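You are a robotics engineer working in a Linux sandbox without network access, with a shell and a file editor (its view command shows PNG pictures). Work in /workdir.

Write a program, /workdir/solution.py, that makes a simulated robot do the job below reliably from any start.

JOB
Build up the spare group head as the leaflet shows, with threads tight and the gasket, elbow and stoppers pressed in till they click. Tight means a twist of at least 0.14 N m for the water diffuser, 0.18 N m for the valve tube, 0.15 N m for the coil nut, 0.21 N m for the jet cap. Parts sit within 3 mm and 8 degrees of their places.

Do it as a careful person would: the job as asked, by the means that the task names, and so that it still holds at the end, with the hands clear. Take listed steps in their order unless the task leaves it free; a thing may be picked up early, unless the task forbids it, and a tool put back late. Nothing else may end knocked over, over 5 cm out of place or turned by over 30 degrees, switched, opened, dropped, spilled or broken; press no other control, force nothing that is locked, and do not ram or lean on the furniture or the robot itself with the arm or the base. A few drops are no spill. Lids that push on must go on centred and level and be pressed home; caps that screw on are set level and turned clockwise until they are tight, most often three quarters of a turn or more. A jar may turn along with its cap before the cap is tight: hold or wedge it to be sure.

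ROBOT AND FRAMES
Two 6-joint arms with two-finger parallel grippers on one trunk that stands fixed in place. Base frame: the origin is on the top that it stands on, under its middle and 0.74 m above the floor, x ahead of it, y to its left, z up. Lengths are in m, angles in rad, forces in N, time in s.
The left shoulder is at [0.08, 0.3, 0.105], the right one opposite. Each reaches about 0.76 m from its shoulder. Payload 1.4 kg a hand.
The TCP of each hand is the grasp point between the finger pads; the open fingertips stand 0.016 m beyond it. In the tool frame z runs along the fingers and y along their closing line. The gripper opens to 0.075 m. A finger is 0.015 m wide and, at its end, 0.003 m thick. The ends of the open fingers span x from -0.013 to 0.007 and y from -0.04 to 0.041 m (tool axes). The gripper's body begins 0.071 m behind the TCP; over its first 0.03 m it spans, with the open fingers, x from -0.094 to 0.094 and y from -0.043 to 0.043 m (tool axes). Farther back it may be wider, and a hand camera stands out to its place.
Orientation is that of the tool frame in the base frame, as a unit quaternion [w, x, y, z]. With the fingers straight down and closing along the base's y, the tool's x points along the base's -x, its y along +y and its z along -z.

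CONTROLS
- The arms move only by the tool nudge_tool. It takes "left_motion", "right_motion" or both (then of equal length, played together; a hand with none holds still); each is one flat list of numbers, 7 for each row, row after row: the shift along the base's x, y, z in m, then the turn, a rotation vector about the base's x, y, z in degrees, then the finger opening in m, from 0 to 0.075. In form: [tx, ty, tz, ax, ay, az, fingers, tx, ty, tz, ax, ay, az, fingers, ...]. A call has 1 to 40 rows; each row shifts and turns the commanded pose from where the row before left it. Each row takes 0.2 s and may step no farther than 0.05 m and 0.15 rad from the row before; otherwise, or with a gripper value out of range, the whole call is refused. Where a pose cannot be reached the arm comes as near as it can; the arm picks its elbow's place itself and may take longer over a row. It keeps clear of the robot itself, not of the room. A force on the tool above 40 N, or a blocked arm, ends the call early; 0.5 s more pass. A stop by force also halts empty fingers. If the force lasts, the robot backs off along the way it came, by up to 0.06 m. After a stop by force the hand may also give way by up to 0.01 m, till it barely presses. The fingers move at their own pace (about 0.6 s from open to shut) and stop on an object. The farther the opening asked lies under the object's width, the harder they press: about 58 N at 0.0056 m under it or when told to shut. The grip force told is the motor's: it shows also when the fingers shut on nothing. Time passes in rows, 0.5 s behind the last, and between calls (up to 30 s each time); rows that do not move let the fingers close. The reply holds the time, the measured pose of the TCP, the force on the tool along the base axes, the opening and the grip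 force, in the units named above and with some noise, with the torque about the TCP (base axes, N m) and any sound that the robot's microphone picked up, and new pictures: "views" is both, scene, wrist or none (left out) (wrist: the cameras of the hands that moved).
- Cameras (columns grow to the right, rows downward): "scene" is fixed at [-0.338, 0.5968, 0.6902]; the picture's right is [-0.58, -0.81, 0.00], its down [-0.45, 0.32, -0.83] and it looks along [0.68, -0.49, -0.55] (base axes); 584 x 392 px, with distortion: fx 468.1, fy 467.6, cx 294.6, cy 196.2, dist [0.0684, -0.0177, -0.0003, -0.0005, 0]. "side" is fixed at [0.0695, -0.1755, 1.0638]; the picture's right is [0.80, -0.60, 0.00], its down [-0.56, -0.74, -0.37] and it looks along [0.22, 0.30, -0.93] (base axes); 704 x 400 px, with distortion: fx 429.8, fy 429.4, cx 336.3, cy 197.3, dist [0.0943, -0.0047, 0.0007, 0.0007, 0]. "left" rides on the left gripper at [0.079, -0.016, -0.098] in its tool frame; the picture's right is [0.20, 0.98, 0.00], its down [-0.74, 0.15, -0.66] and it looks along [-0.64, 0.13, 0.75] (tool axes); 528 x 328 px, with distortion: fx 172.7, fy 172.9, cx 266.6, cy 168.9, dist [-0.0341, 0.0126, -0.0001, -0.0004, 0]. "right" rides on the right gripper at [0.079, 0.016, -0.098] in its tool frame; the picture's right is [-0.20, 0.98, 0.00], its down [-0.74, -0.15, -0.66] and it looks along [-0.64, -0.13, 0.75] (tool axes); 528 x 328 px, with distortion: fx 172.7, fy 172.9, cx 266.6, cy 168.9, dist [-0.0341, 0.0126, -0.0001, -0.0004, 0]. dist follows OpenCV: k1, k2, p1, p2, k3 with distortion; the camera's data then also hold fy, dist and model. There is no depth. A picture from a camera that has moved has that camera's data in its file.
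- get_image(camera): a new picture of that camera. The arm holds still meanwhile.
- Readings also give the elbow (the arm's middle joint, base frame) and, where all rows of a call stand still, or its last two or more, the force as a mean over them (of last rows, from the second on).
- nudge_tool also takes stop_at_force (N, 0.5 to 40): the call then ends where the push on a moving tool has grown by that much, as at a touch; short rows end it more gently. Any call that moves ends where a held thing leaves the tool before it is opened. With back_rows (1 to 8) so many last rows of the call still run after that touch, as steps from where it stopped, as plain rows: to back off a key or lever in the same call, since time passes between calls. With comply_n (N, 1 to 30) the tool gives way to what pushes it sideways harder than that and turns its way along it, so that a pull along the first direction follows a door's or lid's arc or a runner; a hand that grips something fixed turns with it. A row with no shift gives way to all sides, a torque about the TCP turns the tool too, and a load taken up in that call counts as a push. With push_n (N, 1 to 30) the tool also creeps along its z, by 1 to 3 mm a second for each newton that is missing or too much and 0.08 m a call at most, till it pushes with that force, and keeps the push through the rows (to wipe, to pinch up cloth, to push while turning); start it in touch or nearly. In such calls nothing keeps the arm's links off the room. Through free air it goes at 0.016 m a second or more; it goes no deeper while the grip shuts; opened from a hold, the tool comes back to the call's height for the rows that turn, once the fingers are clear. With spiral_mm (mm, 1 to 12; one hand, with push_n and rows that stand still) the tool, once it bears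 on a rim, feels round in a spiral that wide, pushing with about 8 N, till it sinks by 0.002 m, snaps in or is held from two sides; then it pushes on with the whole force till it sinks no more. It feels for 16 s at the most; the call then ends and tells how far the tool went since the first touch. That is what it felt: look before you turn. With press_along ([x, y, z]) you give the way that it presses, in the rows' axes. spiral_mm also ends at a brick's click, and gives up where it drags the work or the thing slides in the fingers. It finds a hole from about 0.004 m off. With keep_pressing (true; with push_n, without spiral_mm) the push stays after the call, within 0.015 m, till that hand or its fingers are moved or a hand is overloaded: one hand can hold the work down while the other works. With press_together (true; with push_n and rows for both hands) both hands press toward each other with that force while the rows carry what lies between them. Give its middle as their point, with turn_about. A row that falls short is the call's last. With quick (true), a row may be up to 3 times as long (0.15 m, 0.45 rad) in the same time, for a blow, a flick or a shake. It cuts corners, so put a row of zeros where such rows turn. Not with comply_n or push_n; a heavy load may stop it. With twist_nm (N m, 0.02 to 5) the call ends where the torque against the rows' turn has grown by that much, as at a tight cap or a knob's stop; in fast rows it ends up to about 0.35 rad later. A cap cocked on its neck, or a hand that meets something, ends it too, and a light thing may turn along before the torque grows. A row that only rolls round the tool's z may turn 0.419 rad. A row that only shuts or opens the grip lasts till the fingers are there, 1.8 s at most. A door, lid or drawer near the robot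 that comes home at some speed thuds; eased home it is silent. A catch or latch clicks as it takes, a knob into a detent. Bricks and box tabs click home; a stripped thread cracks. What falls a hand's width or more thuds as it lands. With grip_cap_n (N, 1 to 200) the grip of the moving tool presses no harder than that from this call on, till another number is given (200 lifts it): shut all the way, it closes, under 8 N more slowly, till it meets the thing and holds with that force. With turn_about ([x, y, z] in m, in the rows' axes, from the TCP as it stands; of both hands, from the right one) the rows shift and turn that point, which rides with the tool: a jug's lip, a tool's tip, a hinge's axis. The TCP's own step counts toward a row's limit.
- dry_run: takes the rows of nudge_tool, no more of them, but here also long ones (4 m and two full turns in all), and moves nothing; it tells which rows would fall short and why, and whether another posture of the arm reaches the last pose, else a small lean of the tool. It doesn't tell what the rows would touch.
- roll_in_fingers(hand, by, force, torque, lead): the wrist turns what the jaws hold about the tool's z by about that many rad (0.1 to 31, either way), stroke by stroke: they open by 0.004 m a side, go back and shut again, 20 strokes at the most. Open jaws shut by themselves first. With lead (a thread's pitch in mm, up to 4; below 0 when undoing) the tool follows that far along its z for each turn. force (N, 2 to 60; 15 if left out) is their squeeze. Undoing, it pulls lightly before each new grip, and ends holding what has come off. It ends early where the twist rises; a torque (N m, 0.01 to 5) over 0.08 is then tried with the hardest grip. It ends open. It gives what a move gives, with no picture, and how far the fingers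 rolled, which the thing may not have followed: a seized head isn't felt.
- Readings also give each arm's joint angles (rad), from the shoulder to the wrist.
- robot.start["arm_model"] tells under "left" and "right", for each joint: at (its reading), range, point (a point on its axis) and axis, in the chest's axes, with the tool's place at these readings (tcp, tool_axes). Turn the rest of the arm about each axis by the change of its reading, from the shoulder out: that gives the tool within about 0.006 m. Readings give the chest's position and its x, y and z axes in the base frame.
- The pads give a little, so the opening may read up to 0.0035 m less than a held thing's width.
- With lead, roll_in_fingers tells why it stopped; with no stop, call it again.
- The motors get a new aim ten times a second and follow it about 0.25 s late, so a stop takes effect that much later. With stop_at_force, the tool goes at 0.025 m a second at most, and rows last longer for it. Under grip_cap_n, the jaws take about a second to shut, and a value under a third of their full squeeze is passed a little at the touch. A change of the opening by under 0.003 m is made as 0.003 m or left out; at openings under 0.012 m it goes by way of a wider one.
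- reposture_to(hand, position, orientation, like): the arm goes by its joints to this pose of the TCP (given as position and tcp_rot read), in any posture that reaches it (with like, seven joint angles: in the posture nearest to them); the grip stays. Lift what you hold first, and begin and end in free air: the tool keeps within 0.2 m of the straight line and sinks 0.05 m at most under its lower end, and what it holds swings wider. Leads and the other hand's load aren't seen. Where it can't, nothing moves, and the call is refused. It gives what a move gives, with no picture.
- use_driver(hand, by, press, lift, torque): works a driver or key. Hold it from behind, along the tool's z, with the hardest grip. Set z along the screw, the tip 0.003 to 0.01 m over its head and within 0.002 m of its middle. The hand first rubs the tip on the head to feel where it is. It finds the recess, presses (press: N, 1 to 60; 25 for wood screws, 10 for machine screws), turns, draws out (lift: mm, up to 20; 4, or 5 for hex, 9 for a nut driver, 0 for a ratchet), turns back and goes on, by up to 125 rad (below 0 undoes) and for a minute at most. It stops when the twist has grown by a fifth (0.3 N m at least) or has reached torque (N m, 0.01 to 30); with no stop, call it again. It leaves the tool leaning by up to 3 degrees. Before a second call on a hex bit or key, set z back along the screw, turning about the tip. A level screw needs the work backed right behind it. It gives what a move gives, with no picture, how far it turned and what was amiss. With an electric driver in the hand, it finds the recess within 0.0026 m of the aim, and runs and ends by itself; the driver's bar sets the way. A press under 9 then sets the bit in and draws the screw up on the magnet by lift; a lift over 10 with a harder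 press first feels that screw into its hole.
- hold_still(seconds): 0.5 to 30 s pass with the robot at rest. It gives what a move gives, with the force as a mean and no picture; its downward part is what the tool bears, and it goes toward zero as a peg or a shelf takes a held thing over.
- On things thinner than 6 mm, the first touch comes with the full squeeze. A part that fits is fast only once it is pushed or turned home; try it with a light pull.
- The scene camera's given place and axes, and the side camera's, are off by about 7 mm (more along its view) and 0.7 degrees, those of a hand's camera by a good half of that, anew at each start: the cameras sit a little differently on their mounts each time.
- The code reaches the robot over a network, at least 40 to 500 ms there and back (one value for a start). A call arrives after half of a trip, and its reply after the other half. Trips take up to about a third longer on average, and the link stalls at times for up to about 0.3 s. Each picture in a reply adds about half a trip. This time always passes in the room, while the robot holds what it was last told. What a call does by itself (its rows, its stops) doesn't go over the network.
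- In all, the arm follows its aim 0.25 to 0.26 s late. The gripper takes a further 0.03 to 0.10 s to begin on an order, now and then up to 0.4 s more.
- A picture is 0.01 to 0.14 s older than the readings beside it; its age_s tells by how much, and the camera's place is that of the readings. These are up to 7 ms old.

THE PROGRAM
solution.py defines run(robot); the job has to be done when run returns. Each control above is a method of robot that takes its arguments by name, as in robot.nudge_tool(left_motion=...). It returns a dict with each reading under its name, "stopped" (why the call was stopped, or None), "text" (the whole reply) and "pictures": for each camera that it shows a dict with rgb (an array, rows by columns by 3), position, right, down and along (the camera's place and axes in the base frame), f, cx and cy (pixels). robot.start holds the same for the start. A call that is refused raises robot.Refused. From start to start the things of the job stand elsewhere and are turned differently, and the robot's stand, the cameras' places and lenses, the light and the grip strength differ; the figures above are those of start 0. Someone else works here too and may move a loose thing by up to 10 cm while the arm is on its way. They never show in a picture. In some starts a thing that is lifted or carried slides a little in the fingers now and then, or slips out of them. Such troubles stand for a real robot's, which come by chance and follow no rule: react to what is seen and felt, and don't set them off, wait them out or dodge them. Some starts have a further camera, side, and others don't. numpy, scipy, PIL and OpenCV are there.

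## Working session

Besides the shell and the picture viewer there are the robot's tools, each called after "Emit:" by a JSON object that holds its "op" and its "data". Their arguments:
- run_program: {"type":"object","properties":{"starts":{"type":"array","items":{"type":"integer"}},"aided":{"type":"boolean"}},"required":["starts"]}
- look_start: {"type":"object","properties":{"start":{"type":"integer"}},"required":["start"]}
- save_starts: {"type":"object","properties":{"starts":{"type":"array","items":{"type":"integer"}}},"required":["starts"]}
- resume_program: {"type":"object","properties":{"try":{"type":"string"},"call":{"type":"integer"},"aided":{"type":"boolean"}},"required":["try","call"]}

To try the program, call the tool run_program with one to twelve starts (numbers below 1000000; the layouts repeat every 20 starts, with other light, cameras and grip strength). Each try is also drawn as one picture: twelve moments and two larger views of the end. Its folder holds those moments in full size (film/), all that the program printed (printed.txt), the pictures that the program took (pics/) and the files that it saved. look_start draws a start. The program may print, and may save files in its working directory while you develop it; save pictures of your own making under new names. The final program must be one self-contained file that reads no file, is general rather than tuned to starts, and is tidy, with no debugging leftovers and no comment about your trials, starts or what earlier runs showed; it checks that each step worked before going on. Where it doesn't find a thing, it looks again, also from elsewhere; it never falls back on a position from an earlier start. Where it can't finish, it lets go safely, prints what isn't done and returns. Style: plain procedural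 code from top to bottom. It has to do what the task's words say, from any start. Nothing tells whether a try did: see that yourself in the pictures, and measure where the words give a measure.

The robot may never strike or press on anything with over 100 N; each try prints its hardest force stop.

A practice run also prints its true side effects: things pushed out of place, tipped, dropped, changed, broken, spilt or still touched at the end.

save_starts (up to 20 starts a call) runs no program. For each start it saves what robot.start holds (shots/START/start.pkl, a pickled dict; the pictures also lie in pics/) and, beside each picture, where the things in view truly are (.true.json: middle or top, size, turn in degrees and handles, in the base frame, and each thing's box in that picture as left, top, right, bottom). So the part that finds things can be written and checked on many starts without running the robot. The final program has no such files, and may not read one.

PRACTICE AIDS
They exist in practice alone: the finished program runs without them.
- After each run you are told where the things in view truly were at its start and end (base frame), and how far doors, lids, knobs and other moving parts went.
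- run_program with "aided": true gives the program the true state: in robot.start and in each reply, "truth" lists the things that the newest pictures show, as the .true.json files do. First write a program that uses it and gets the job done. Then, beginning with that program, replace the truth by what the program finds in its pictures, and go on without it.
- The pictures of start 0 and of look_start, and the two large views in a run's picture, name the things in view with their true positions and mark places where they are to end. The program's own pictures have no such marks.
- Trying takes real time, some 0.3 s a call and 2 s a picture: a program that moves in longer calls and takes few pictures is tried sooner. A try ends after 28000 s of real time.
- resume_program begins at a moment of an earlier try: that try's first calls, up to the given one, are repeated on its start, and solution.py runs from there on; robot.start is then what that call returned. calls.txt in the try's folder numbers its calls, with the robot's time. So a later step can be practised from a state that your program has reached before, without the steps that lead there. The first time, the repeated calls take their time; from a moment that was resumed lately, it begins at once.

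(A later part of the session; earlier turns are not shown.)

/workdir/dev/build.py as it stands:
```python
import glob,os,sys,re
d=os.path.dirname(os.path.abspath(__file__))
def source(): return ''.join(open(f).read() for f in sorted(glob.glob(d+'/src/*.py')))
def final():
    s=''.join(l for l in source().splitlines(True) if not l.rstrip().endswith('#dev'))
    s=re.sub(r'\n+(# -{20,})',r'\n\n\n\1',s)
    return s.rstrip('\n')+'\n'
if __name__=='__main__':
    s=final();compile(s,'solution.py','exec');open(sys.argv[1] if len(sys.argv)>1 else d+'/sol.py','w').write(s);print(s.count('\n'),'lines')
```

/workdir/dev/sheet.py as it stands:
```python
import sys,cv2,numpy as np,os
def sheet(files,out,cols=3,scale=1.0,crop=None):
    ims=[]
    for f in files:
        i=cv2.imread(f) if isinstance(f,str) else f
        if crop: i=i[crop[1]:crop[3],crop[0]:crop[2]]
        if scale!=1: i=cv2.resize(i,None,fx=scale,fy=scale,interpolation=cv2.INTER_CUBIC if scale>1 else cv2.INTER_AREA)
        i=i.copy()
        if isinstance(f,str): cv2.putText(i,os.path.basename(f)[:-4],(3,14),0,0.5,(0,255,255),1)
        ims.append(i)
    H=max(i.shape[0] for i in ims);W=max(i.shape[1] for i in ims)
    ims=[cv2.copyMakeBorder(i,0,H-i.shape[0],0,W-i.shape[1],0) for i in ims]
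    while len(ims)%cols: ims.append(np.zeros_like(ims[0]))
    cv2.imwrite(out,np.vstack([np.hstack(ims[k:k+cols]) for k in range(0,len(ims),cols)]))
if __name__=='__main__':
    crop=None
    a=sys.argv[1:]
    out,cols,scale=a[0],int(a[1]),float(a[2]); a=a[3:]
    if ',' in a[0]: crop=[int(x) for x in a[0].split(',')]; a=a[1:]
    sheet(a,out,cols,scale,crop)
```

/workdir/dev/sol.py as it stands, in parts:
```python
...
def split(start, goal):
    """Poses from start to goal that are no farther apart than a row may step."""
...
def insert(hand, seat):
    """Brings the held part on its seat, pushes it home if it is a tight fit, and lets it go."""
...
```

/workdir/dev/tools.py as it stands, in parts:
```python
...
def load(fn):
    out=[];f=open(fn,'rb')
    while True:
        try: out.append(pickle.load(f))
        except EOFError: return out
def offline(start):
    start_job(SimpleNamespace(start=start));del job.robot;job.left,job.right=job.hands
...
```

```bash
cd /workdir/dev/src; sed -n 291,530p g_handling.py; cat ../tools.py
```

```text
# ---------------------------------------------------------------- fitting

WIGGLES = [5.5, 7.5, 9, 10.5, 12, 13.5, 15]


def line_up(hand, seat):
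    """Brings the held part over its seat, which is given in the head's frame. Returns the tool's goal on the seat."""
    part, rise = hand.held, approach_of(hand.held.how)
    goal = body_pose("head") @ seat @ inv(part.grip)
    travel(hand, raised(goal, rise + 14))
    for height in (rise + 14, rise + 1):
        note_sag(hand)
        view = look(hand, raised(goal, height), pace=8)
        see_load(hand, view)
        view.blockers = [(SHAPES[part.name], view.tool @ part.grip)] + loose()
        goal = sight_head(view) @ seat @ inv(part.grip)
    settle(hand, raised(goal, rise), 0.5)
    note("  over", job.robot.n, true_local(part.name))  #dev
    return goal


def push(hand, goal, most, lowest=-7):
    """Bears down until something clicks, the force is this great or the tool this low. Tells whether it clicked."""
    clicks = job.clicks
    for _ in range(25):
        sink(hand, goal, 5)
        note("  push", job.robot.n, (where(hand)[:3, 3] - goal[:3, 3]).round(1), force(hand), true_local(job.current.name))  #dev
        if job.clicks > clicks or force(hand)[2] > most or height_over(hand, goal) < lowest:
            break
    return job.clicks > clicks


def work_down(hand, goal):
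    """Lowers the held part lightly, circling ever wider wherever it is held up. Returns the goal beneath it."""
    part, spot, heights = hand.held, goal, [np.inf]
    how, stage, most_lag = part.how, *((2.5, 4) if is_thin(part) else (4, 5))
    while len(heights) <= len(WIGGLES):
        lower(hand, raised(spot, 0 if how.press else -3), stage, most_lag)
        height, beneath = height_over(hand, goal), at(*(where(hand) - goal)[:2, 3]) @ goal
        note("  held up", job.robot.n, (where(hand)[:3, 3] - goal[:3, 3]).round(1), "lag %.1f" % lag(hand)[2], true_local(part.name))  #dev
        if not holds_part(hand, part):
            raise Trouble("the %s has slipped out" % part.name)
        caught = how.snug and len(heights) > 1 and height < min(heights[1], how.entry - how.seat[2, 3] + 0.5) - 1.2
        if caught or height < how.slack + part.deeper:
            return beneath
        spot = beneath if len(heights) > 1 and heights[-1] - height > 1 else spot
        heights = [height] if height < heights[0] - 3 else heights + [height]
        wiggle(hand, WIGGLES[min(len(heights), len(WIGGLES)) - 1])
    raise Trouble("the %s does not go on" % part.name)


def insert(hand, seat):
    """Brings the held part on its seat, pushes it home if it is a tight fit, and lets it go."""
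    part, clicks = hand.held, job.clicks
    goal = work_down(hand, line_up(hand, seat))
    if part.how.snug or part.how.press == 0 and job.clicks == clicks:
        push(hand, goal, *((24, 1) if part.how.snug else (30, -7)))
    if is_thin(part):
        see_tilt(hand, look(hand))
    part.placed, part.clicked, part.turned = True, job.clicks > clicks, 0
    release(hand)


def on_seat(views, part):
    """How well the pictures show the part on its seat, and at which height above it they show it best."""
    shape, seat = SHAPES[part.name], body_pose("head") @ part.how.seat
    seat = seat @ at(yaw=yaw_of(inv(seat) @ part.pose))
    rises, shifts, merits = np.arange(-2, part.how.entry - part.how.seat[2, 3] + 3), grid([-1, 0, 1], [-1, 0, 1]), []
    for view in views:
        view.blockers = [(built(), body_pose("head"))]
    for rise in rises:
        total, count = scores(views, shape, raised(seat, rise), [at(*shift, rise) @ seat for shift in shifts])
        merits.append((total / (count + 10) - 0.03 * norm(shifts, axis=1)).max())
    note("  hue", hue(views, part.name, seat[None]))  #dev
    best, seated = np.argmax(merits), np.max(np.array(merits)[rises < part.how.drop + 4])
    [DEBUG(view, part, SimpleNamespace(pose=raised(seat, rises[best]), match=merits[best], count=0), "insp %d" % rises[best]) for view in views[-2:]]  #dev
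    note("  inspect", np.round(merits[:14], 2), true_local(part.name))  #dev
    return SimpleNamespace(seated=seated, match=merits[best], pose=raised(seat, rises[best]))


def inspect(part, views):
    """Checks that a part that was let go sits on its seat, with more pictures if these leave a doubt."""
    place = moved(body_pose("head") @ part.how.seat, [0, 0, height_of(part.name) / 2])
    for view in views:
        view.blockers = [(SHAPES[part.name], body_pose("head") @ part.how.seat)] + loose(part)
        view.camera = inv(sight_head(view) @ inv(body_pose("head"))) @ view.camera
    found = on_seat(views, part)
    if found.seated > 0.2 and found.match < found.seated + 0.1:
        return
    more = look_around([place], (-60, 60))
    for view in more:
        view.camera = inv(sight_head(view) @ inv(body_pose("head"))) @ view.camera
    found = on_seat(views + more, part)
    elsewhere = candidates(views + more, part, place, 130) if found.match < 0.2 else []
    note("  elsewhere", [(one.pose[:3, 3].round(), round(one.merit, 2)) for one in elsewhere[:2]])  #dev
    if elsewhere and elsewhere[0].merit > SURE:
        part.placed, part.pose, part.last = False, None, elsewhere[0].pose[:3, 3]
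        raise Trouble("the %s has fallen off" % part.name)
    if found.match > max(0.25, found.seated + 0.1):
        part.placed, part.pose = False, found.pose
        raise Trouble("the %s sits too high" % part.name)


def sweep(hand, part, width):
    """How far the hand can turn a part on the head clockwise in one stroke, and the pose to begin in."""
    best, how = SimpleNamespace(worth=0, stroke=0), part.how
    map_room(hand, part)
    for lean in (0, 10, 20, 30):
        poses = np.array([at(*part.pose[:3, 3]) @ posture([0, 0, how.hold], -heading, lean) @ at(z=how.depth - TIP)
                          for heading in range(0, 360, 5)])
        roll = np.degrees(solve_arm(hand, poses)[:, 5])
        free = np.isfinite(strain(hand, at(z=3) @ poses, width, 0)) & (np.abs(roll) < 110)
        for first in np.flatnonzero(free):
            stroke = 5 * (np.roll(free, -first).argmin() - 1)
            if stroke - 2 * lean > best.worth:
                best = SimpleNamespace(worth=stroke - 2 * lean, stroke=stroke, start=poses[first])
        if best.stroke >= 60:
            break
    return best


def room_to_turn(hand, part, width):
    plan = sweep(hand, part, width)
    if plan.stroke < 15:
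        raise Trouble("there is no room to turn the %s" % part.name)
    return plan


def turning(hand, place, angles, lead=0):
    """The commands that turn the tool clockwise about an upright axis, sinking by the lead for each degree."""
    read_true = read_pose(hand) @ inv(where(hand))
    pivot = moved(read_true, place) - offset(hand)[:3]
    return [at(*pivot - [0, 0, lead * angle]) @ frame(rotation(-np.radians(angle) * read_true[:3, 2]), 0) @ at(*-pivot) @ hand.aim
            for angle in angles]


def tighten(hand, place, aim):
    """Turns on in small steps as long as the part resists, up to this torque. Returns the most that it withstood."""
    felt = [0]
    for count in range(14):
        felt.append(play(hand, turning(hand, place, [2]), rest=1)[hand.name + "_wrist_torque"][2])
        if min(felt[-2:]) > aim or count > 4 and max(felt[-2:]) < 0.17:
            break
    note("  tighten", np.round(felt, 2), true_local(job.current.name), true_local("solenoid coil") + true_local("valve tube") if job.current.name == "coil nut" else "")  #dev
    return np.minimum(felt[:-1], felt[1:]).max()


def stroke(hand, part, angle):
    """Grips the part and turns it by this angle, slowly near the thread's end. Tells whether it has come tight."""
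    how, heading = part.how, yaw_of(where(hand))
    play(hand, [], 0, rest=5, grip_cap_n=200)
    if not holds_part(hand, part):
        part.misses += 1
        raise Trouble("the fingers missed the %s" % part.name)
    fast = np.clip(how.thread - 130 - part.turned, 0, angle) // 20 * 20
    poses = turning(hand, part.pose[:3, 3], [*np.arange(20, fast + 1, 20), *np.arange(fast + 4, angle + 1, 4)],
                    how.drop / how.thread)
    reply = play(hand, [raised(pose, -1.5 * (part.turned < 300)) for pose in poses], twist_nm=0.17)
    note("  stroke", job.robot.n, hand.name, round(part.turned), angle, (where(hand)[:3, 3] - part.pose[:3, 3]).round(1), round(opening(hand), 1), job.reply[hand.name + "_wrist_torque"], true_local(part.name), true_local("solenoid coil") if part.name == "coil nut" else "")  #dev
    tight = reply["stopped"] and tighten(hand, part.pose[:3, 3], how.torque + how.spare) > how.torque + 0.13
    part.turned += max(20, (heading - yaw_of(where(hand)) + 60) % 360 - 60)
    if reply["stopped"]:
        relax(hand)
    play(hand, [], how.width + 12, rest=2)
    return tight


def hover(part, rise, width):
    """Brings the open hand that has most room to turn over a part on the head. Returns it, and the seat as it sees it."""
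    seat = body_pose("head") @ part.how.seat
    part.pose = raised(seat, rise)
    hand = max(job.hands, key=lambda hand: sweep(hand, part, width).worth - norm(where(hand)[:3, 3] - seat[:3, 3]) / 10)
    above = max(25, part.how.entry - part.how.seat[2, 3] - rise + 8)
    view = new_view(hand, travel(hand, raised(room_to_turn(hand, part, width).start, above), width, rest=2, views="wrist"))
    view.blockers = [(SHAPES[part.name], part.pose)] + loose(part)
    seat = sight_head(view) @ part.how.seat
    part.pose = raised(seat, rise)
    settle(hand, raised(room_to_turn(hand, part, width).start, 12), 1, 2)
    return hand, seat


def centre(part):
    """Shuts the fingers on a ring and its seat, which is just as wide, from two sides, so that it drops over the boss."""
    width = part.how.width + 16
    hand, seat = hover(part, 0, width)
    plan, pivot = room_to_turn(hand, part, width), at(*seat[:3, 3])
    for angle in (0, 90) if plan.stroke >= 90 else (0, plan.stroke) * 2:
        goal = pivot @ at(yaw=-angle) @ inv(pivot) @ plan.start
        move(hand, raised(goal, 1), pace=30, roll=15)
        settle(hand, goal, 1, 3)
        play(hand, [], 0, rest=6, grip_cap_n=25)
        note("  centre", job.robot.n, angle, round(opening(hand), 1), true_local(part.name))  #dev
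        play(hand, [], width, rest=3)
    note("  centred", true_local(part.name))  #dev
    return hand


def screw(part):
    """Turns a part that sits on its thread clockwise, stroke by stroke, until it is tight. Returns the hand."""
    how, width, lead = part.how, part.how.width + 12, part.how.drop / part.how.thread
    last, stalls = max(how.thread, part.turned) + 600, 0
    hand, seat = hover(part, max(0, how.drop - lead * part.turned), width)
    while part.turned < last:
        part.pose = raised(seat, max(0, how.drop - lead * part.turned))
        plan = room_to_turn(hand, part, width)
        move(hand, raised(plan.start, 1), pace=44, roll=22)
        settle(hand, plan.start, 1, 3)
        stalls = stalls + 1 if stroke(hand, part, plan.stroke) else 0
        if stalls > (0 if part.turned > how.thread - 100 else 2):
            note("  tight after", round(part.turned))  #dev
            return hand
    raise Trouble("the %s did not come tight" % part.name)


def press(part):
    """Pushes a part that lies on its seat home with the fingertips, from up to three sides. Returns the hand."""
    how, choices, tried = part.how, [], []
    top = how.seat @ at(z=height_of(part.name))
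    for hand, lean in itertools.product(job.hands, (0, 10, 20, 30)):
        map_room(hand, part)
        poses = np.array([top @ posture([0, 0, 0], heading, lean) @ at(z=-TIP) for heading in range(0, 360, 10)])
        cost = strain(hand, at(z=12) @ body_pose("head") @ poses, how.press, 20) + 2 * parked(hand) + lean / 3
        choices += [(one, hand, pose) for one, pose in zip(cost, poses) if one < np.inf]
    for _, hand, pose in sorted(choices, key=lambda choice: choice[0]):
        if all(abs(wrap(yaw_of(pose) - heading, 180)) > 50 for heading in tried):
            tried.append(yaw_of(pose))
            view = new_view(hand, travel(hand, raised(body_pose("head") @ pose, 30), max(how.press, 40), rest=2, views="wrist"))
            view.blockers = [(SHAPES[part.name], part.pose)] + loose(part)
            goal = sight_head(view) @ pose
            play(hand, [], how.press, rest=3)
            settle(hand, raised(goal, 14))
            part.clicked = push(hand, goal, 22 if how.snug else 33)
            home = part.clicked or how.snug and height_over(hand, goal) < 2.5
            move(hand, raised(where(hand), 15), pace=10)
            if home:
                return hand
    raise Trouble("the %s did not go home" % part.name)
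import sys,os,pickle,json,glob,copy
sys.path.insert(0,'/workdir/dev')
import build
for _f in sorted(glob.glob('/workdir/dev/src/*.py')): exec(compile(open(_f).read(),_f,'exec'),globals())
from sheet import sheet
np.set_printoptions(precision=2,suppress=True,linewidth=170)
def load(fn):
    out=[];f=open(fn,'rb')
    while True:
        try: out.append(pickle.load(f))
        except EOFError: return out
def offline(start):
    start_job(SimpleNamespace(start=start));del job.robot;job.left,job.right=job.hands
def view_of(r,h):
    job.reply={**job.reply,**r};return new_view(getattr(job,h),r)
def draw(view,items,scale=3,crop=None,rot=True,label=''):
    im=np.clip(view.image[...,::-1],0,255).astype('u1');x0=y0=0
    if crop is not None:
        x0,y0,x1,y1=[int(v) for v in crop];x0,y0=int(np.clip(x0,-300,528)),int(np.clip(y0,-300,328));x1,y1=x0+int(crop[2]-crop[0]),y0+int(crop[3]-crop[1])
        im=cv2.copyMakeBorder(im,400,400,400,400,0)[y0+400:y1+400,x0+400:x1+400]
    im=cv2.resize(im,None,fx=scale,fy=scale,interpolation=cv2.INTER_CUBIC)
    for k,it in enumerate(items):
        if isinstance(it,tuple):
            uv=project(view,moved(it[1],outline(view,it[0],it[1],2.5)[:,:3]));uv=uv[nearest(view.free,uv)]
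        else: uv=it
        for u in uv:
            if np.abs(u).max()<2500: cv2.circle(im,tuple((((u-[x0,y0]+.5)*scale-.5)*16).astype(int)),12,[(255,0,255),(0,0,255),(0,255,255),(255,255,0)][k%4],-1,cv2.LINE_AA,4)
    if rot: im=cv2.rotate(im,cv2.ROTATE_180)
    if label: cv2.putText(im,label,(2,12),0,.45,(0,255,255),1)
    return im
def around(view,items,point,half=30,size=240,label=''):
    u=project(view,np.array(point,float));return draw(view,items,size/(2*half),(u[0]-half,u[1]-half,u[0]+half,u[1]+half),label=label)
class Logged:
    """Passes calls to the robot and keeps them in log.pkl."""
    def __init__(s,robot,first=0): s.r=robot;s.n=first;s.Refused=robot.Refused;s.start=robot.start;s.put('start',{},robot.start)
    def put(s,name,kw,r):
        r={**r,'pictures':{k:v for k,v in r.get('pictures',{}).items() if name!='start' or k in('left','right')}}
        with open('log.pkl','ab') as f: pickle.dump((s.n,name,kw,r),f)
    def __getattr__(s,name):
        def call(**kw):
            snap(s.n);r=getattr(s.r,name)(**kw);s.n+=1;s.put(name,kw,r)
            t=extra_text(r);job.truths=(getattr(job,'truths',[])+[r['truth']])[-1:] if r.get('truth') else getattr(job,'truths',[])
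            if t: note(f'  #{s.n} {name}:',t)
            return r
        return call
def extra_text(r): return ' | '.join(l for l in r['text'].split('\n') if not l.startswith(('clock','left_','right_','chest','left joints','right joints','truth','stops so far')))
def note(*a):
    if not hasattr(job,'robot'): return print(*a)
    with open('notes.txt','a') as f: print(*a,file=f)
def checkpoint(name):
    d={k:v for k,v in vars(job).items() if k not in('robot','views')};d['reply']={k:v for k,v in job.reply.items() if k!='pictures'}
    pickle.dump((job.robot.n,d),open(f'cp_{name}.pkl','wb'));note('CHECKPOINT',name,'call',job.robot.n)
def restore(robot,path):
    n,d=pickle.load(open('/workdir/runs/'+path,'rb'));vars(job).update(d);job.robot=Logged(robot,n);job.reply={**job.reply,**robot.start}
def truth(name,r=None):
    t=(r or job.reply).get('truth');t=t.get('things',t) if isinstance(t,dict) else t
    return [x for x in t or [] if x['name']==name]
def show(hand,tag=''):
    W=where(hand);e=untwist(read_pose(hand)@inv(hand.aim))[3:]
    note(f'#{job.robot.n}',tag,hand.name[0],W[:3,3].round(1),'lag',(read_pose(hand)[:3,3]-hand.aim[:3,3]).round(1),np.degrees(e).round(1),'F',force(hand),'M',job.reply[hand.name+'_wrist_torque'],'w',round(opening(hand),1),job.reply[hand.name+'_grasp_force'])
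def save(im,name): cv2.imwrite(name+'.png',im)
DBG=[]
def DEBUG(view,part,found,tag):
    t=truth(part.name);P=found.pose;c=moved(P,[0,0,max(s.high for s in SHAPES[part.name])/2])
    if t: t=min(t,key=lambda t:norm(1000*np.array(t['centre'])-c))
    note(f'  {tag} m{found.match:.2f} n{found.count:.0f}',*(['err',(c-1000*np.array(t['centre'])).round(1),'yaw %.0f tilt %.1f/%d'%(wrap(yaw_of(P)-t['yaw']),tilt_of(P),t['tilt'])] if t else []))
    half=max(s.radius for s in SHAPES[part.name])*1.5+18
    DBG.append(around(view,[(SHAPES[part.name],P)],c,half,260,f'{job.robot.n} {tag} {found.match:.2f}'))
def true_local(name,r=None):
    H=truth('spare group head',r) or [job.true_head];job.true_head=H=H[0];H=at(1000*H['centre'][0],1000*H['centre'][1],0,H['yaw'])
    return ' '.join('<%.1f %.1f z%d-%d y%d t%d>'%(*moved(inv(H),1000*np.array(t['centre']))[:2],*np.round(1000*np.array(t['foot_top_z'])),round(wrap(t['yaw']-yaw_of(H))),t['tilt']) for t in truth(name,r))
def true_parts(things):
    out=[]
    for t in things:
        if t['name'] in SHAPES:
            P=at(1000*t['centre'][0],1000*t['centre'][1],1000*t['foot_top_z'][0],t['yaw'])
            P=P@at(y={'solenoid coil':5,'drain elbow':-6.5}.get(t['name'],0));out.append(SimpleNamespace(name=t['name'],pose=P))
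    return out
def part_named(name,k=0): return [p for p in job.parts if p.name==name][k]

def snap(n):
    d={k:v for k,v in vars(job).items() if k not in('robot','views','heights','ground','bare','truths')};d['reply']={k:v for k,v in job.reply.items() if k!='pictures'}
    with open('snaps.pkl','ab') as f: pickle.dump((n,d),f)
    if hasattr(job,'bare') and not os.path.exists('ground.pkl'): pickle.dump((job.ground,job.bare),open('ground.pkl','wb'))
def survey_log(k):
    """Start, views and true things of a logged survey."""
    log=load((glob.glob('/workdir/runs/03[12]_start%d/log.pkl'%k))[0]);start=log[0][3];offline(start);views=[];T={}
    for n,nm,kw,r in log:
        job.reply={**job.reply,**r}
        for h in('left','right'):
            if h in r['pictures']: views.append(new_view(getattr(job,h),r))
        t=r.get('truth') or [];t=t.get('things',t) if isinstance(t,dict) else t
        for x in t: T[x['name'],tuple(np.round(x['centre'],2))]=x
    return views,list(T.values())
def VERBOSE(*a): pass
def true_head(T):
    H=[t for t in T if t['name']=='spare group head'][0];return at(1000*H['centre'][0],1000*H['centre'][1],0,H['yaw'])
def calibrated(k):
    views,T=survey_log(k);job.state,job.doubt,job.left.tint,job.right.tint=pickle.load(open(f'/tmp/cal/{k}.pkl','rb'))
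    for v in views: aim_view(v)
    return views,T
def local_truth(views,T):
    """True parts, moved into the estimated world by a shift per tray that fits best."""
    parts=true_parts(T);G=body_pose('head')@inv(true_head(T))
    for side in(1,-1):
        own=[p for p in parts if side*(p.pose[1,3]-body_pose('head')[1,3])>0];sh=grid(span(20,1.5),span(20,1.5));tot=0
        for p in own:
            p.pose=G@p.pose
            if p.name in('water diffuser','valve seal','blue gasket','coil nut','coil washer','copper ring'):
                tot=tot+scores(best_views(views,p.pose[:3,3]),SHAPES[p.name],p.pose,[at(*s)@p.pose for s in sh],4)[0]
        for p in own: p.pose=at(*sh[tot.argmax()])@p.pose
    return parts

def FOUND(part,found):
    if hasattr(job,'robot'): note('  found',part.name,middle_of(part).round(),'tilt %.0f merit %.2f'%(tilt_of(part.pose),found.merit))
def OBSERVED(view,body,found,change,chi):
    note('   obs',body,'m%.2f n%d'%(found.match,found.count),np.r_[change[:3],np.degrees(change[3:])].round(1),'chi %.0f'%chi)
import time,traceback
def STEP(p): job.current=p;note('STEP',p.name,job.robot.n,'clock',job.reply['clock'],time.strftime('%H:%M:%S'))
def DONE(p): note('DONE',p.name,true_local(p.name));flush(8,p.name)
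def flush(cols=8,name='end'):
    snap(job.robot.n)
    if DBG: sheet(DBG,'dbg_%03d_%s.png'%(job.robot.n,name.replace(' ','_')),min(cols,len(DBG)))
    DBG.clear()
def my_start(): return int(os.getcwd().split('start')[-1])
def dev_run(robot):
    try: run(Logged(robot))
    except Exception: note('FAILED',traceback.format_exc()[-1200:]);raise
    finally: flush();note('END',job.robot.n,job.reply['clock'],[p.name for p in job.parts])
def resume(robot,run,n):
    """State just before call n+1 of that run (e.g. '034_start3')."""
    run='/workdir/runs/'+run;d=dict(load(run+'/snaps.pkl'))[n];vars(job).update(d)
    job.ground,job.bare=pickle.load(open(run+'/ground.pkl','rb'));job.left,job.right=job.hands
    for p in job.parts: p.how=min([h for h in LEAFLET if h.name==p.name],key=lambda h:abs(h.seat[1,3]-p.how.seat[1,3]))
    for p in job.parts: p.askew=getattr(p,'askew',False);p.misses=getattr(p,'misses',0)
    for s in job.added: s.frame=getattr(s,'frame',None)
    for h in job.hands: h.aim,h.width=vars(h).pop('last_aim',h.aim),vars(h).pop('last_width',h.width)
    if robot: job.robot=Logged(robot,n);job.reply={**job.reply,**robot.start}
def dev_resume(robot,run,n,count=99):
    resume(robot,run,n)
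    try:
        for p in list(job.parts)[:count]: STEP(p);fit_part(p);DONE(p)
        finish()
    except Exception: note('FAILED',traceback.format_exc()[-1200:])
    finally: flush();note('END',job.robot.n,job.reply['clock'],[p.name for p in job.parts])
_LOGS={}
def view_at(run,n,hand=None):
    """The picture of call n with the job's state just after it."""
    d='/workdir/runs/'+run
    if run not in _LOGS: _LOGS.clear();_LOGS[run]=({e[0]:e[3] for e in load(d+'/log.pkl')},dict(load(d+'/snaps.pkl')))
    log,snaps=_LOGS[run];vars(job).update(snaps[n]);job.left,job.right=job.hands;job.reply={**job.reply,**log[n]}
    for s in job.added: s.frame=getattr(s,'frame',None)
    return new_view(getattr(job,hand or list(log[n]['pictures'])[0]),log[n])
def surveyed(k):
    """The survey's views and job state of layout k, as t29 left them."""
    views,T=survey_log(k);d=pickle.load(open(f'/tmp/cal/j{k}.pkl','rb'));hands=job.hands
    for h,g in zip(hands,d['hands']): h.tint=g.tint
    for key in('state','doubt','ground','bare'): setattr(job,key,d[key])
    for p,q in zip(job.parts,d['parts']): p.pose=q.pose
    for v in views: aim_view(v)
    return prepare(views),T
```

```bash
cd /workdir; cat dev/s.sh; cat > dev/t43.py <<'E'
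import re,glob,sys
import numpy as np
ent={"water diffuser":54.5-44.4-3.75,"shower cup":16.5,"blue gasket":60-41-15.5,"flow jet":14,"jet strainer":14,"copper ring":21.7,"jet cap":70-50.3-3.75,"valve seal":7.7,"valve plunger":8,"valve tube":76-51-3.75,"solenoid coil":59,"coil washer":20,"coil nut":120-98.3-9,"drain elbow":10,"red stopper":7}
rows={}
for f in sorted(sum([glob.glob('/workdir/runs/%s_start*/notes.txt'%r) for r in sys.argv[1:]],[])):
    part=None;on=False
    for l in open(f):
        if l.startswith('STEP'): part=re.match(r'STEP ([a-z ]+) \d',l)[1];on=False
        if l.startswith('  over'): on=True;seq=[];rows.setdefault(part,[]).append((f.split('/')[-2],seq))
        m=re.match(r'  (low|held up) \d+ \[(.*?)\] lag (\S+)',l)
        if m and on: seq.append((m[1][0],float(m[2].split()[2]),float(m[3])))
        if l.startswith(('  open','TROUBLE')): on=False
for p,r in rows.items():
    print(p,'entry %.1f'%ent[p])
    for f,s in r: print('  ',f[2:].replace('_start','/'),' '.join('%.0f(%.0f)'%(h,g) if k=='l' else '|%.1f|'%h for k,h,g in s)[:150])
E
python dev/t43.py 045
```

```text
#!/bin/bash
# short notes of runs: dev/s.sh 033 [starts]
r=$1; shift; cd /workdir/runs
for d in $(if [ $# = 0 ]; then ls -d ${r}_*; else for k in "$@"; do echo ${r}_start$k; done; fi); do echo "== $d"; grep -E "^(STEP|TROUBLE|FAILED|DONE|  tight after| plan|[A-Za-z.]*(Error|Trouble|Refused))|heard|left the tool" $d/notes.txt | cut -c1-${W:-150}; done
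water diffuser entry 6.4
   5/10 10(2) 8(3) 5(5) 3(6) |-0.4|
   5/11 10(1) 6(2) 4(3) 4(7) |0.6|
   5/12 9(0) 6(1) 1(1) 1(3) 1(5) 1(6) |-2.2|
   5/13 10(2) 3(-1) 3(2) 3(5) 3(8) |-0.3|
   5/14 12(3) 6(2) 2(2) 2(4) 2(6) |-1.1|
   5/6 10(2) 6(2) 4(3) 4(7) |0.5|
shower cup entry 16.5
   5/10 20(2) 16(1) 13(2) 9(2) 5(3) 3(5) 3(8) |-0.1|
   5/11 20(1) 15(1) 12(1) 6(0) 5(2) 3(5) 3(8) |-0.2|
   5/12 21(2) 16(2) 12(2) 8(1) 3(1) 2(3) 0(3) |-2.8|
   5/13 20(2) 16(2) 11(1) 8(1) 4(1) 3(4) 2(6) |-0.6|
   5/14 18(-0) 15(0) 12(2) 9(3) 4(2) 2(4) 2(5) |-1.5|
   5/6 21(2) 16(2) 12(1) 8(1) 5(3) 4(5) |0.9|
blue gasket entry 3.5
   5/10 5(3) 1(3) 1(4) -1(5) |-0.7|
   5/11 4(1) -0(1) |-0.1|
   5/12 4(1) -0(0) |-0.5|
   5/13 3(0) 1(2) -0(2) |-0.1|
   5/14 4(2) 1(2) |0.7|
   5/6 2(-0) -0(-1) |-0.5|
flow jet entry 14.0
   5/10 18(2) 14(2) 10(2) 6(2) 2(2) 2(4) 1(5) |-1.7|
   5/11 18(3) 14(2) 11(3) 7(3) 3(3) 3(6) |-0.0|
   5/12 14(-2) 11(-1) 6(-2) 3(-1) 2(2) 2(4) 2(6) |-1.1|
   5/13 16(0) 12(0) 8(-0) 5(1) 2(2) 1(3) 1(5) |-1.7|
   5/14 15(-1) 14(2) 9(1) 5(1) 3(3) 2(5) 2(7) |-1.0|
   5/6 16(-0) 12(0) 7(-1) 6(2) 6(6) |3.4|
jet strainer entry 14.0
   5/10 14(-2) 8(-4) 6(-2) 3(-1) 3(2) 3(5) 2(7) |-0.9|
   5/11 16(0) 15(3) 9(1) 9(5) |6.2| 3(1) 2(3) 2(5) |-0.9|
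   5/12 19(3) 16(5) 16(8) |12.6| 4(0) 2(2) 2(4) 1(6) |-1.6|
   5/13 16(0) 12(0) 9(1) 6(2) 3(3) 3(7) |0.2|
   5/14 19(3) 15(3) 10(2) 7(3) 5(5) |2.1|
   5/6 21(5) |18.0| 18(6) |15.2| 16(8) |12.6| |12.4| |12.7| |12.5| |12.5| |12.6| |12.5| |12.5|
   5/6 20(4) 20(8) |16.6| |16.3| |16.3| |16.0| 10(2) 10(6) |6.6| |6.4| |6.5| |6.1| |6.0| |5.9| 8(7) |4.5| |4.7|
   5/6 20(4) 15(2) 15(7) |11.6| 8(4) 8(8) |4.6| |4.2| 1(3) 1(5) |-2.3|
copper ring entry 21.7
   5/10 28(3) 24(2) 23(3) 21(3) 20(5) |17.1| 14(1) 10(0) 12(4) |8.8|
   5/11 25(-0) 25(2) 19(-1) 19(1) 16(1) 10(-2) 10(-0) 9(2) 9(4) 6(3) 5(5) |1.7|
   5/12 25(-0) 25(3) 25(5) |22.2| 16(-1) 15(-0) 12(-1) 12(2) 12(4) |9.1| |8.6|
   5/13 24(-1) 22(-0) 21(1) 19(1) 17(2) 14(2) 12(2) 10(3) 10(4) |6.5|
   5/14 26(1) 26(3) 22(2) 21(3) 20(4) |16.7| 13(0) 12(2) 11(3) 10(5) |7.0|
   5/6 28(3) 27(4) |23.9| 22(1) 19(1) 18(3) 18(6) |15.4| 12(1) 11(4) 12(6) |8.5|
jet cap entry 16.0
   5/10 22(4) 16(2) 11(1) 7(1) 5(3) 4(6) |1.0|
   5/11 23(5) |20.1| 16(2) 11(1) 7(1) 3(1) 3(4) 3(7) |-0.2|
   5/12 20(2) 12(-2) 6(-4) 4(-2) 3(1) 3(4) 3(7) |-0.0|
   5/13 20(2) 16(2) 12(2) 8(2) 4(2) 4(6) |1.0|
   5/14 16(-2) 14(0) 11(1) 5(-1) 3(1) 2(3) 3(6) |-0.0|
   5/6 19(1) 19(5) 14(4) 8(2) 5(3) 5(7) |1.7|
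valve seal entry 7.7
   5/10 9(1) 8(2) 8(5) |7.8| 6(5) |5.8| |5.1| 4(6) |4.3|
   5/11 10(2) 8(2) 7(4) 7(6) |7.0| |6.0| |5.4| 4(6) |4.5|
   5/12 8(0) 7(1) 6(3) 6(5) |5.8| |5.5| |5.5| |5.2| 4(6) |3.6|
   5/13 9(0) 7(0) 7(2) 6(4) |6.1| 5(6) |5.1| |3.4|
   5/14 7(-1) 7(1) 6(3) 6(5) |5.8| |5.1| |4.7| 3(5) |3.4|
   5/6 10(2) 8(2) 7(4) |7.4| 7(6) |7.0| |6.2| |5.6|
valve plunger entry 8.0
   5/10 12(2) 10(4) 5(3) 3(5) 3(7) |-0.4|
   5/11 10(-0) 5(-1) 3(1) 3(4) 3(7) |0.0|
   5/12 11(1) 8(2) 5(3) 2(4) 2(7) |-0.6|
   5/13 13(3) 9(3) 5(3) 3(5) 3(8) |-0.2|
   5/14 12(2) 8(2) 5(3) 3(5) |0.1|
   5/6 11(1) 9(3) 5(3) 3(5) 2(7) |-0.8|
valve tube entry 21.2
   5/10 25(2) 19(-0) 15(-0) 10(-2) 7(-0) 5(2) 4(5) 4(8) |0.7|
   5/11 24(1) 20(1) 16(1) 12(0) 7(-0) 3(-0) 3(3) 3(6) |-0.1|
   5/12 24(0) 20(1) 17(2) 13(1) 7(-0) 4(1) 3(4) 3(7) |0.2|
   5/13 24(1) 20(1) 18(3) 14(2) 10(2) 5(2) 5(6) |2.0|
   5/14 26(3) 22(2) 19(4) 14(3) 10(3) 6(3) 5(6) |2.2|
   5/6 23(-0) 21(2) 18(3) 13(2) 10(3) 4(1) 4(5) 4(9) |0.9|
solenoid coil entry 59.0
   5/10 62(1) 58(2) 55(2) 52(3) 46(1) 42(0) 38(0) 34(0) 29(-0) 27(2) 23(2) 20(3) 16(3) 11(2) 6(1) 3(2) 3(4) 2(6) |-0.9|
   5/11 62(1) 57(0) 54(1) 50(1) 46(1) 41(0) 38(1) 34(1) 30(1) 27(2) 23(2) 18(1) 15(2) 11(2) 7(2) 4(3) 4(7) |0.9|
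   5/12 63(2) 59(2) 54(0) 49(-0) 45(-0) 41(0) 37(-0) 34(1) 29(0) 25(0) 21(0) 17(0) 13(-0) 9(-0) 5(-0) 4(3) 4(6) |0.5|
   5/13 62(2) 58(1) 53(-0) 50(0) 46(0) 42(1) 39(2) 38(5) |35.0| 30(1) 26(1) 23(2) 19(2) 15(2) 11(2) 7(2) 4(3) 4(6) |0.8|
   5/14 63(2) 61(4) 56(3) 51(2) 46(1) 41(0) 37(0) 34(1) 32(2) 27(2) 24(3) 19(2) 14(1) 11(2) 6(1) 4(3) 4(7) |0.9|
   5/6 63(2) 60(3) 52(-1) 48(-1) 45(0) 43(2) 40(3) 38(5) |35.0| 29(0) 25(0) 22(1) 18(1) 14(1) 10(1) 7(2) 4(3) 3(6) |0.4|
coil washer entry 20.0
   5/10 24(0) 22(2) 18(-1) 15(-1) 13(-0) 13(2) 13(4) |9.7| 4(-2) 4(0) 3(2) 2(4) 3(7) |-0.4|
   5/11 24(1) 21(0) 20(1) 17(1) 16(2) 14(2) 12(3) 9(3) 5(2) 3(2) 0(2) |-2.5|
   5/12 24(1) 23(2) 21(3) 18(2) 15(2) 13(2) 13(5) |10.3| 8(2) 5(2) 4(4) 2(4) 2(6) |-0.8|
   5/13 26(3) 24(3) 22(4) 20(4) |17.0| 14(1) 12(1) 12(3) 10(4) 6(2) 4(3) 3(4) |-0.2|
   5/14 25(2) 23(2) 20(1) 17(1) 16(2) 13(2) 10(2) 8(2) 5(2) 3(2) 3(4) |-0.4|
   5/6 25(2) 25(4) 22(4) 18(2) 16(2) 13(2) 9(0) 8(2) 4(1) 4(3) 3(5) |0.1|
coil nut entry 12.7
   5/10 16(2) 10(-0) 6(-1) 4(1) 4(5) 4(8) |0.6|
   5/11 15(-0) 12(1) 8(1) 4(1) 3(4) 3(6) |-0.4|
   5/12 15(1) 13(2) 9(2) 5(2) 3(4) 3(7) |-0.4|
   5/13 17(2) 13(2) 9(2) 4(2) 4(5) |1.2|
   5/14 15(0) 7(-3) 4(-2) 3(1) 3(4) 3(7) |0.0|
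   5/6 16(1) 12(1) 7(0) 4(1) 4(5) 4(8) |0.5|
drain elbow entry 10.0
   5/10 14(2) 9(1) 5(1) 5(5) 5(9) |1.8|
   5/11 15(3) 14(6) |11.2| |10.4| 6(2) 5(5) |2.4|
   5/12 14(2) 13(5) |10.0| 6(2) 5(5) |2.2|
   5/13 12(0) 8(0) 6(2) 5(5) |2.2|
   5/14 14(2) 12(4) 5(1) 5(5) |2.2|
   5/6 14(2) 11(3) 6(2) 4(4) 4(8) |1.2|
red stopper entry 7.0
   5/10 13(4) 8(3) 5(4) 5(8) |2.0|
   5/10 10(0) 9(4) 9(8) |5.6| 3(6) |0.2|
   5/11 10(1) 10(5) 9(8) |6.3| 4(7) |0.8|
   5/11 11(2) 10(5) 7(6) |3.6|
   5/12 14(5) 11(6) |7.8| 6(5) 6(9) |2.6|
   5/12 12(3) 10(5) |7.1| 5(4) 5(8) |1.7|
   5/13 9(0) 8(3) 8(7) |4.9| 3(6) |0.4|
   5/13 12(3) 9(4) 6(5) 6(9) |2.6|
   5/14 12(3) 7(2) 5(4) 5(8) |1.8|
   5/14 9(-0) 8(3) 6(5) 6(8) |2.5|
   5/6 |15.5| |15.4| 17(8) |14.2| |14.4| 10(5) |7.3| |7.7| |7.6| |7.7| |7.5| |7.2| |7.6| |7.3|
   5/6 18(9) |14.6| |14.3| |13.9| 10(5) |7.2| |7.2| |7.2| |7.2| |7.3| |7.2| |7.3| |7.2|
   5/6 11(2) 9(4) 8(7) |5.3| 3(5) 2(7) |-0.7|
   5/6 13(4) 9(4) 8(6) |4.5| |4.2| |4.5| |4.7| |4.5| |4.9| |7.2| |7.4|
   5/6 7(-2) 7(2) 5(4) 5(8) |2.0|
```

```bash
cd /workdir; grep -n -B3 -A3 "fell short" runs/045_start12/notes.txt | cut -c1-260 | head -70; grep -l "fell short" runs/0[34]*/notes.txt; cat dev/lg.py
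```

```text
173-  tilts [ 0.33  0.24  0.15  0.14  0.15  0.18  0.27  0.32  0.33  0.27  0.19  0.09 -0.06 -0.19 -0.12] <62.2 3.7 z55-57 y35 t0>
174-  open 229 <61.4 4.3 z46-61 y34 t22>
175-  #230 nudge_tool: right hand out of reach, approached as far as the arm can: row 2 (row 2: joint 4 at its end (1 is at the shoulder); short by 0.003 m and 0.035 rad)
176:TROUBLE 230 the right arm fell short <61.4 4.3 z46-61 y34 t22>
177-  #233 nudge_tool: right hand out of reach, approached as far as the arm can: row 2 (row 2: joint 4 at its end (1 is at the shoulder); short by 0.007 m and 0.0 rad)
178-  #236 nudge_tool: right hand out of reach, approached as far as the arm can: row 2 (row 2: joint 4 at its end (1 is at the shoulder); short by 0.006 m and 0.017 rad)
179-  #239 nudge_tool: right hand out of reach, approached as far as the arm can: row 2 (row 2: joint 4 at its end (1 is at the shoulder); short by 0.007 m and 0.017 rad)
--
217-  held up 276 [-1.1 -0.1 -0. ] lag 7.4 <63.9 1.0 z54-80 y-39 t0>
218-  open 278 <63.9 1.0 z54-80 y-39 t0>
219-  #279 nudge_tool: right hand out of reach, approached as far as the arm can: row 8 (row 8: joint 4 at its end (1 is at the shoulder); short by 0.002 m and 0.105 rad)
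220:TROUBLE 279 the right arm fell short <63.9 1.0 z54-80 y-80 t0>
221-  hue [0.]
222-  inspect [0. 0. 0. 0. 0. 0. 0. 0. 0. 0. 0. 0. 0. 0.] <63.9 1.0 z54-80 y-80 t0>
223-   obs head m0.37 n583 [-0.1  0.5  0.1 -0.1 -0.   0.1] chi 1
runs/033_start20/notes.txt
runs/033_start24/notes.txt
runs/033_start28/notes.txt
runs/034_start3/notes.txt
runs/044_start0/notes.txt
runs/045_start12/notes.txt
import sys; sys.path.insert(0,'/workdir/dev')
from tools import *
run=glob.glob('/workdir/runs/'+sys.argv[1]+'*')[0] if '_' not in sys.argv[1] else '/workdir/runs/%03d_start%s'%(int(sys.argv[1].split('_')[0]),sys.argv[1].split('_')[1])
h=sys.argv[2];a,b=int(sys.argv[3]),int(sys.argv[4]);names=sys.argv[5:]
offline(pickle.load(open('/workdir/shots/0/start.pkl','rb')));last=None
for n,nm,kw,r in load(run+'/log.pkl'):
    job.reply={**job.reply,**r}
    if truth('spare group head'): job.true_head=truth('spare group head')[0]
    if a<=n<=b:
        t=' '.join(true_local(x) for x in names)
        if os.environ.get('CH'):
            if t!=last: print(n,t)
            last=t;continue
        m=np.reshape(kw.get(h+'_motion',np.zeros(7)),(-1,7))
        print(n,'%.1f'%r['clock'],len(m),(1000*m[:,:3].sum(0)).round(1),'w%.0f'%(1000*m[-1,6]),'->',(1000*np.array(r[h+'_position'])).round(1),np.array(r[h+'_wrist_force']),'%.1f'%(1000*r[h+'_width']),*([np.degrees(read_angles(getattr(job,h))).round()] if os.environ.get('J') else []),t,extra_text(r)[:200])
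```

```bash
cd /workdir; J=1 python dev/lg.py 045_12 right 224 246 "copper ring" | cut -c1-230; J=1 python dev/lg.py 045_12 right 274 284 "jet cap" | cut -c1-230; python - <<'E'
import sys; sys.path.insert(0,'/workdir/dev')
from tools import *
offline(pickle.load(open('/workdir/shots/0/start.pkl','rb')))
print(np.degrees(job.right.limits)); print(np.degrees(job.right.zero))
E
```

```text
224 440.6 2 [-0.4  0.2 -2.5] w0 -> [315.1 105.9  83.3] [0.7 0.7 0.4] 28.0 [  63.   40.   61.   74.   90. -110.] <63.3 0.2 z56-58 y35 t0> 
225 441.8 2 [-0.3  0.6 -2.5] w0 -> [314.3 106.8  82.9] [ 0.2 -0.5 -0.4] 28.0 [  63.   40.   61.   74.   90. -110.] <61.8 0.1 z55-58 y35 t1> 
226 446.8 21 [0. 0. 0.] w0 -> [316.8 108.9  82.6] [0.7 1.1 1.3] 28.0 [  63.   40.   61.   74.   90. -110.] <62.2 3.7 z55-57 y35 t0> 
227 448.0 2 [0. 0. 0.] w0 -> [316.7 108.9  82.6] [0.5 0.8 1. ] 28.0 [  63.   40.   61.   74.   90. -110.] <62.2 3.7 z55-57 y35 t0> 
228 449.3 2 [4.2 1.5 4.2] w0 -> [318.3 108.3  84.8] [-0.4 -0.7  0. ] 28.0 [  63.   40.   60.   74.   90. -110.] <61.4 4.3 z57-59 y35 t0> 
229 450.9 3 [0. 0. 0.] w36 -> [318.7 109.3  83.7] [ 1.   1.1 -0.2] 36.1 [  63.   40.   61.   73.   90. -110.] <61.4 4.3 z46-61 y34 t22> 
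230 452.2 4 [-3.1 -4.2 19.1] w46 -> [322.6 118.3 103.9] [-1.5 -1.9 -0.9] 46.2 [  60.   45.   46.   83.   82. -110.] <61.4 4.3 z46-61 y34 t22> right hand out of reach, approached as far as the arm can: row 2 (row 2: joint 4 at its 
231 454.2 5 [-0.1 -0.1 -0. ] w46 -> [322.7 118.4 104.1] [-1.5 -2.7 -0.9] 46.2 [  60.   45.   46.   83.   82. -110.] <61.4 4.3 z46-61 y34 t22> 
232 455.7 3 [0. 0. 0.] w54 -> [324.1 121.7 101.6] [ 0.3  0.3 -1.1] 54.0 [  60.   46.   45.   83.   82. -109.] <61.4 4.3 z46-61 y34 t22> 
233 456.9 2 [1.4 3.2 9.7] w54 -> [324.9 123.2 106. ] [-0.3  0.6 -0.8] 54.0 [  60.   46.   44.   83.   82. -109.] <61.4 4.3 z46-61 y34 t22> right hand out of reach, approached as far as the arm can: row 2 (row 2: joint 4 at its end
234 458.7 5 [-0.  0.  0.] w54 -> [324.8 123.2 106.1] [ 0.2 -0.2 -0.4] 54.0 [  60.   46.   44.   83.   82. -109.] <61.4 4.3 z46-61 y34 t22> 
235 460.3 3 [0. 0. 0.] w62 -> [323.3 120.6 104.5] [ 0.3  0.1 -0.4] 62.2 [  60.   46.   45.   83.   82. -109.] <61.4 4.3 z46-61 y34 t22> 
236 461.4 2 [-1.8 -2.9 10.5] w62 -> [322.8 120.4 108.1] [ 0.6  0.1 -0.3] 62.2 [  60.   45.   45.   83.   82. -109.] <61.4 4.3 z46-61 y34 t22> right hand out of reach, approached as far as the arm can: row 2 (row 2: joint 4 at its 
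237 463.2 5 [-0.  -0.1 -0. ] w62 -> [323.  119.7 107.7] [ 0.8 -0.4 -0.4] 62.2 [  60.   45.   45.   83.   82. -109.] <61.4 4.3 z46-61 y34 t22> 
238 464.8 3 [0. 0. 0.] w70 -> [321.1 117.2 107.2] [ 0.   0.5 -0.3] 70.0 [  60.   45.   46.   83.   82. -109.] <61.4 4.3 z46-61 y34 t22> 
239 466.0 2 [-1.9 -3.4 11.1] w70 -> [320.3 115.9 112.2] [0.  0.1 0.1] 70.0 [  60.   44.   46.   83.   82. -109.] <61.4 4.3 z46-61 y34 t22> right hand out of reach, approached as far as the arm can: row 2 (row 2: joint 4 at its end
240 472.9 30 [ -76.  -589.4   66. ] w70 -> [ 235.9 -486.6  177.9] [-0.6  1.1 -1.7] 70.0 [-50.  -8.  99.  72.  85.   2.] <61.4 4.3 z46-61 y34 t22> 
241 478.1 1 [0. 0. 0.] w0 -> [ 235.9 -486.7  178. ] [0.3 0.  1. ] 70.0 [-50.  -8.  99.  72.  85.   2.] <61.4 4.3 z46-61 y34 t22> 
242 482.8 1 [0. 0. 0.] w0 -> [ 235.9 -486.8  178.1] [ 0.3 -1.7 -0.3] 70.0 [-50.  -8.  99.  72.  85.   2.] <61.4 4.3 z46-61 y34 t22> 
243 486.7 1 [0. 0. 0.] w0 -> [ 235.9 -486.9  178.1] [ 0.  -0.3 -0.5] 70.0 [-50.  -8.  99.  72.  85.   2.] <61.4 4.3 z46-61 y34 t22> 
244 488.4 1 [0. 0. 0.] w0 -> [ 235.9 -486.9  178.1] [0.3 0.3 0.2] 70.0 [-50.  -8.  99.  72.  85.   2.] <61.4 4.3 z46-61 y34 t22> 
245 489.3 1 [0. 0. 0.] w0 -> [ 235.9 -486.9  178.2] [-0.4  0.1  0.1] 70.0 [-50.  -8.  99.  72.  85.   2.] <61.4 4.3 z46-61 y34 t22> 
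246 490.3 1 [0. 0. 0.] w0 -> [ 235.9 -486.9  178.2] [-0.8  0.6 -1. ] 70.0 [-50.  -8.  99.  72.  85.   2.] <61.4 4.3 z46-61 y34 t22> 
274 540.0 2 [ 0.4  0.8 -3.8] w0 -> [310.1 110.3  88.9] [0.  2.6 2.7] 28.3 [58. 39. 61. 60. 89.  6.] <63.9 1.0 z54-80 y-39 t0> 
275 541.2 2 [-1.1  1.8 -3.4] w0 -> [309.7 110.6  88.7] [1.2 1.9 3.7] 28.3 [58. 39. 61. 59. 89.  6.] <63.9 1.0 z54-80 y-39 t0> 
276 542.4 2 [-0.7  1.5 -3.1] w0 -> [307.8 111.9  88.5] [ 0.8 -0.4  2.9] 28.3 [58. 39. 61. 59. 90.  6.] <63.9 1.0 z54-80 y-39 t0> 
277 543.6 2 [ 0.3 -3.6  7.4] w0 -> [307.9 111.6  88.9] [-0.8 -1.8 -3.5] 28.3 [58. 39. 61. 59. 90.  6.] <63.9 1.0 z54-81 y-39 t0> 
278 545.2 3 [0. 0. 0.] w36 -> [308.2 111.5  89. ] [-0.1  0.3 -0.5] 36.1 [58. 39. 61. 59. 90.  6.] <63.9 1.0 z54-80 y-39 t0> 
279 547.7 17 [ 4.9 -6.7 22.3] w41 -> [325.4 139.8 103.7] [-2.3 -2.9 -1. ] 41.2 [ 58.  54.  29.  79.  78. -43.] <63.9 1.0 z54-80 y-80 t0> right hand out of reach, approached as far as the arm can: row 8 (row 8: joint 4 at its end (
280 549.6 5 [0.  0.1 0. ] w41 -> [324.8 139.4 102.8] [-2.2 -1.7 -2.2] 41.2 [ 58.  54.  29.  79.  78. -43.] <63.9 1.0 z54-80 y-80 t0> 
281 551.0 3 [0. 0. 0.] w49 -> [329.  146.3 106.2] [-2.6 -1.8 -1.8] 49.3 [ 58.  55.  28.  78.  78. -43.] <63.9 1.0 z54-80 y-80 t0> 
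282 552.4 1 [3.6 6.4 2.5] w49 -> [334.3 152.1 105.2] [1.1 2.4 0.1] 49.3 [ 58.  56.  25.  78.  78. -43.] <63.9 1.0 z54-80 y-80 t0> 
283 559.7 31 [ -90.  -624.8   72.6] w49 -> [ 223.3 -509.2  173.9] [-0.6  0.6 -0.8] 49.3 [-56.   1.  91.  79.  83.  -3.] <63.9 1.0 z54-80 y-80 t0> 
284 564.9 1 [0. 0. 0.] w0 -> [ 223.4 -509.4  174. ] [0.1 1.  0.2] 49.3 [-56.   1.  91.  79.  83.  -3.] <63.9 1.0 z54-80 y-80 t0> 
[[-148.  173.]
 [ -88.  118.]
 [  26.  175.]
 [ -88.   88.]
 [   2.  178.]
 [-118.  118.]]
[ 0.14 25.26 72.65 82.52 89.54  0.15]
```

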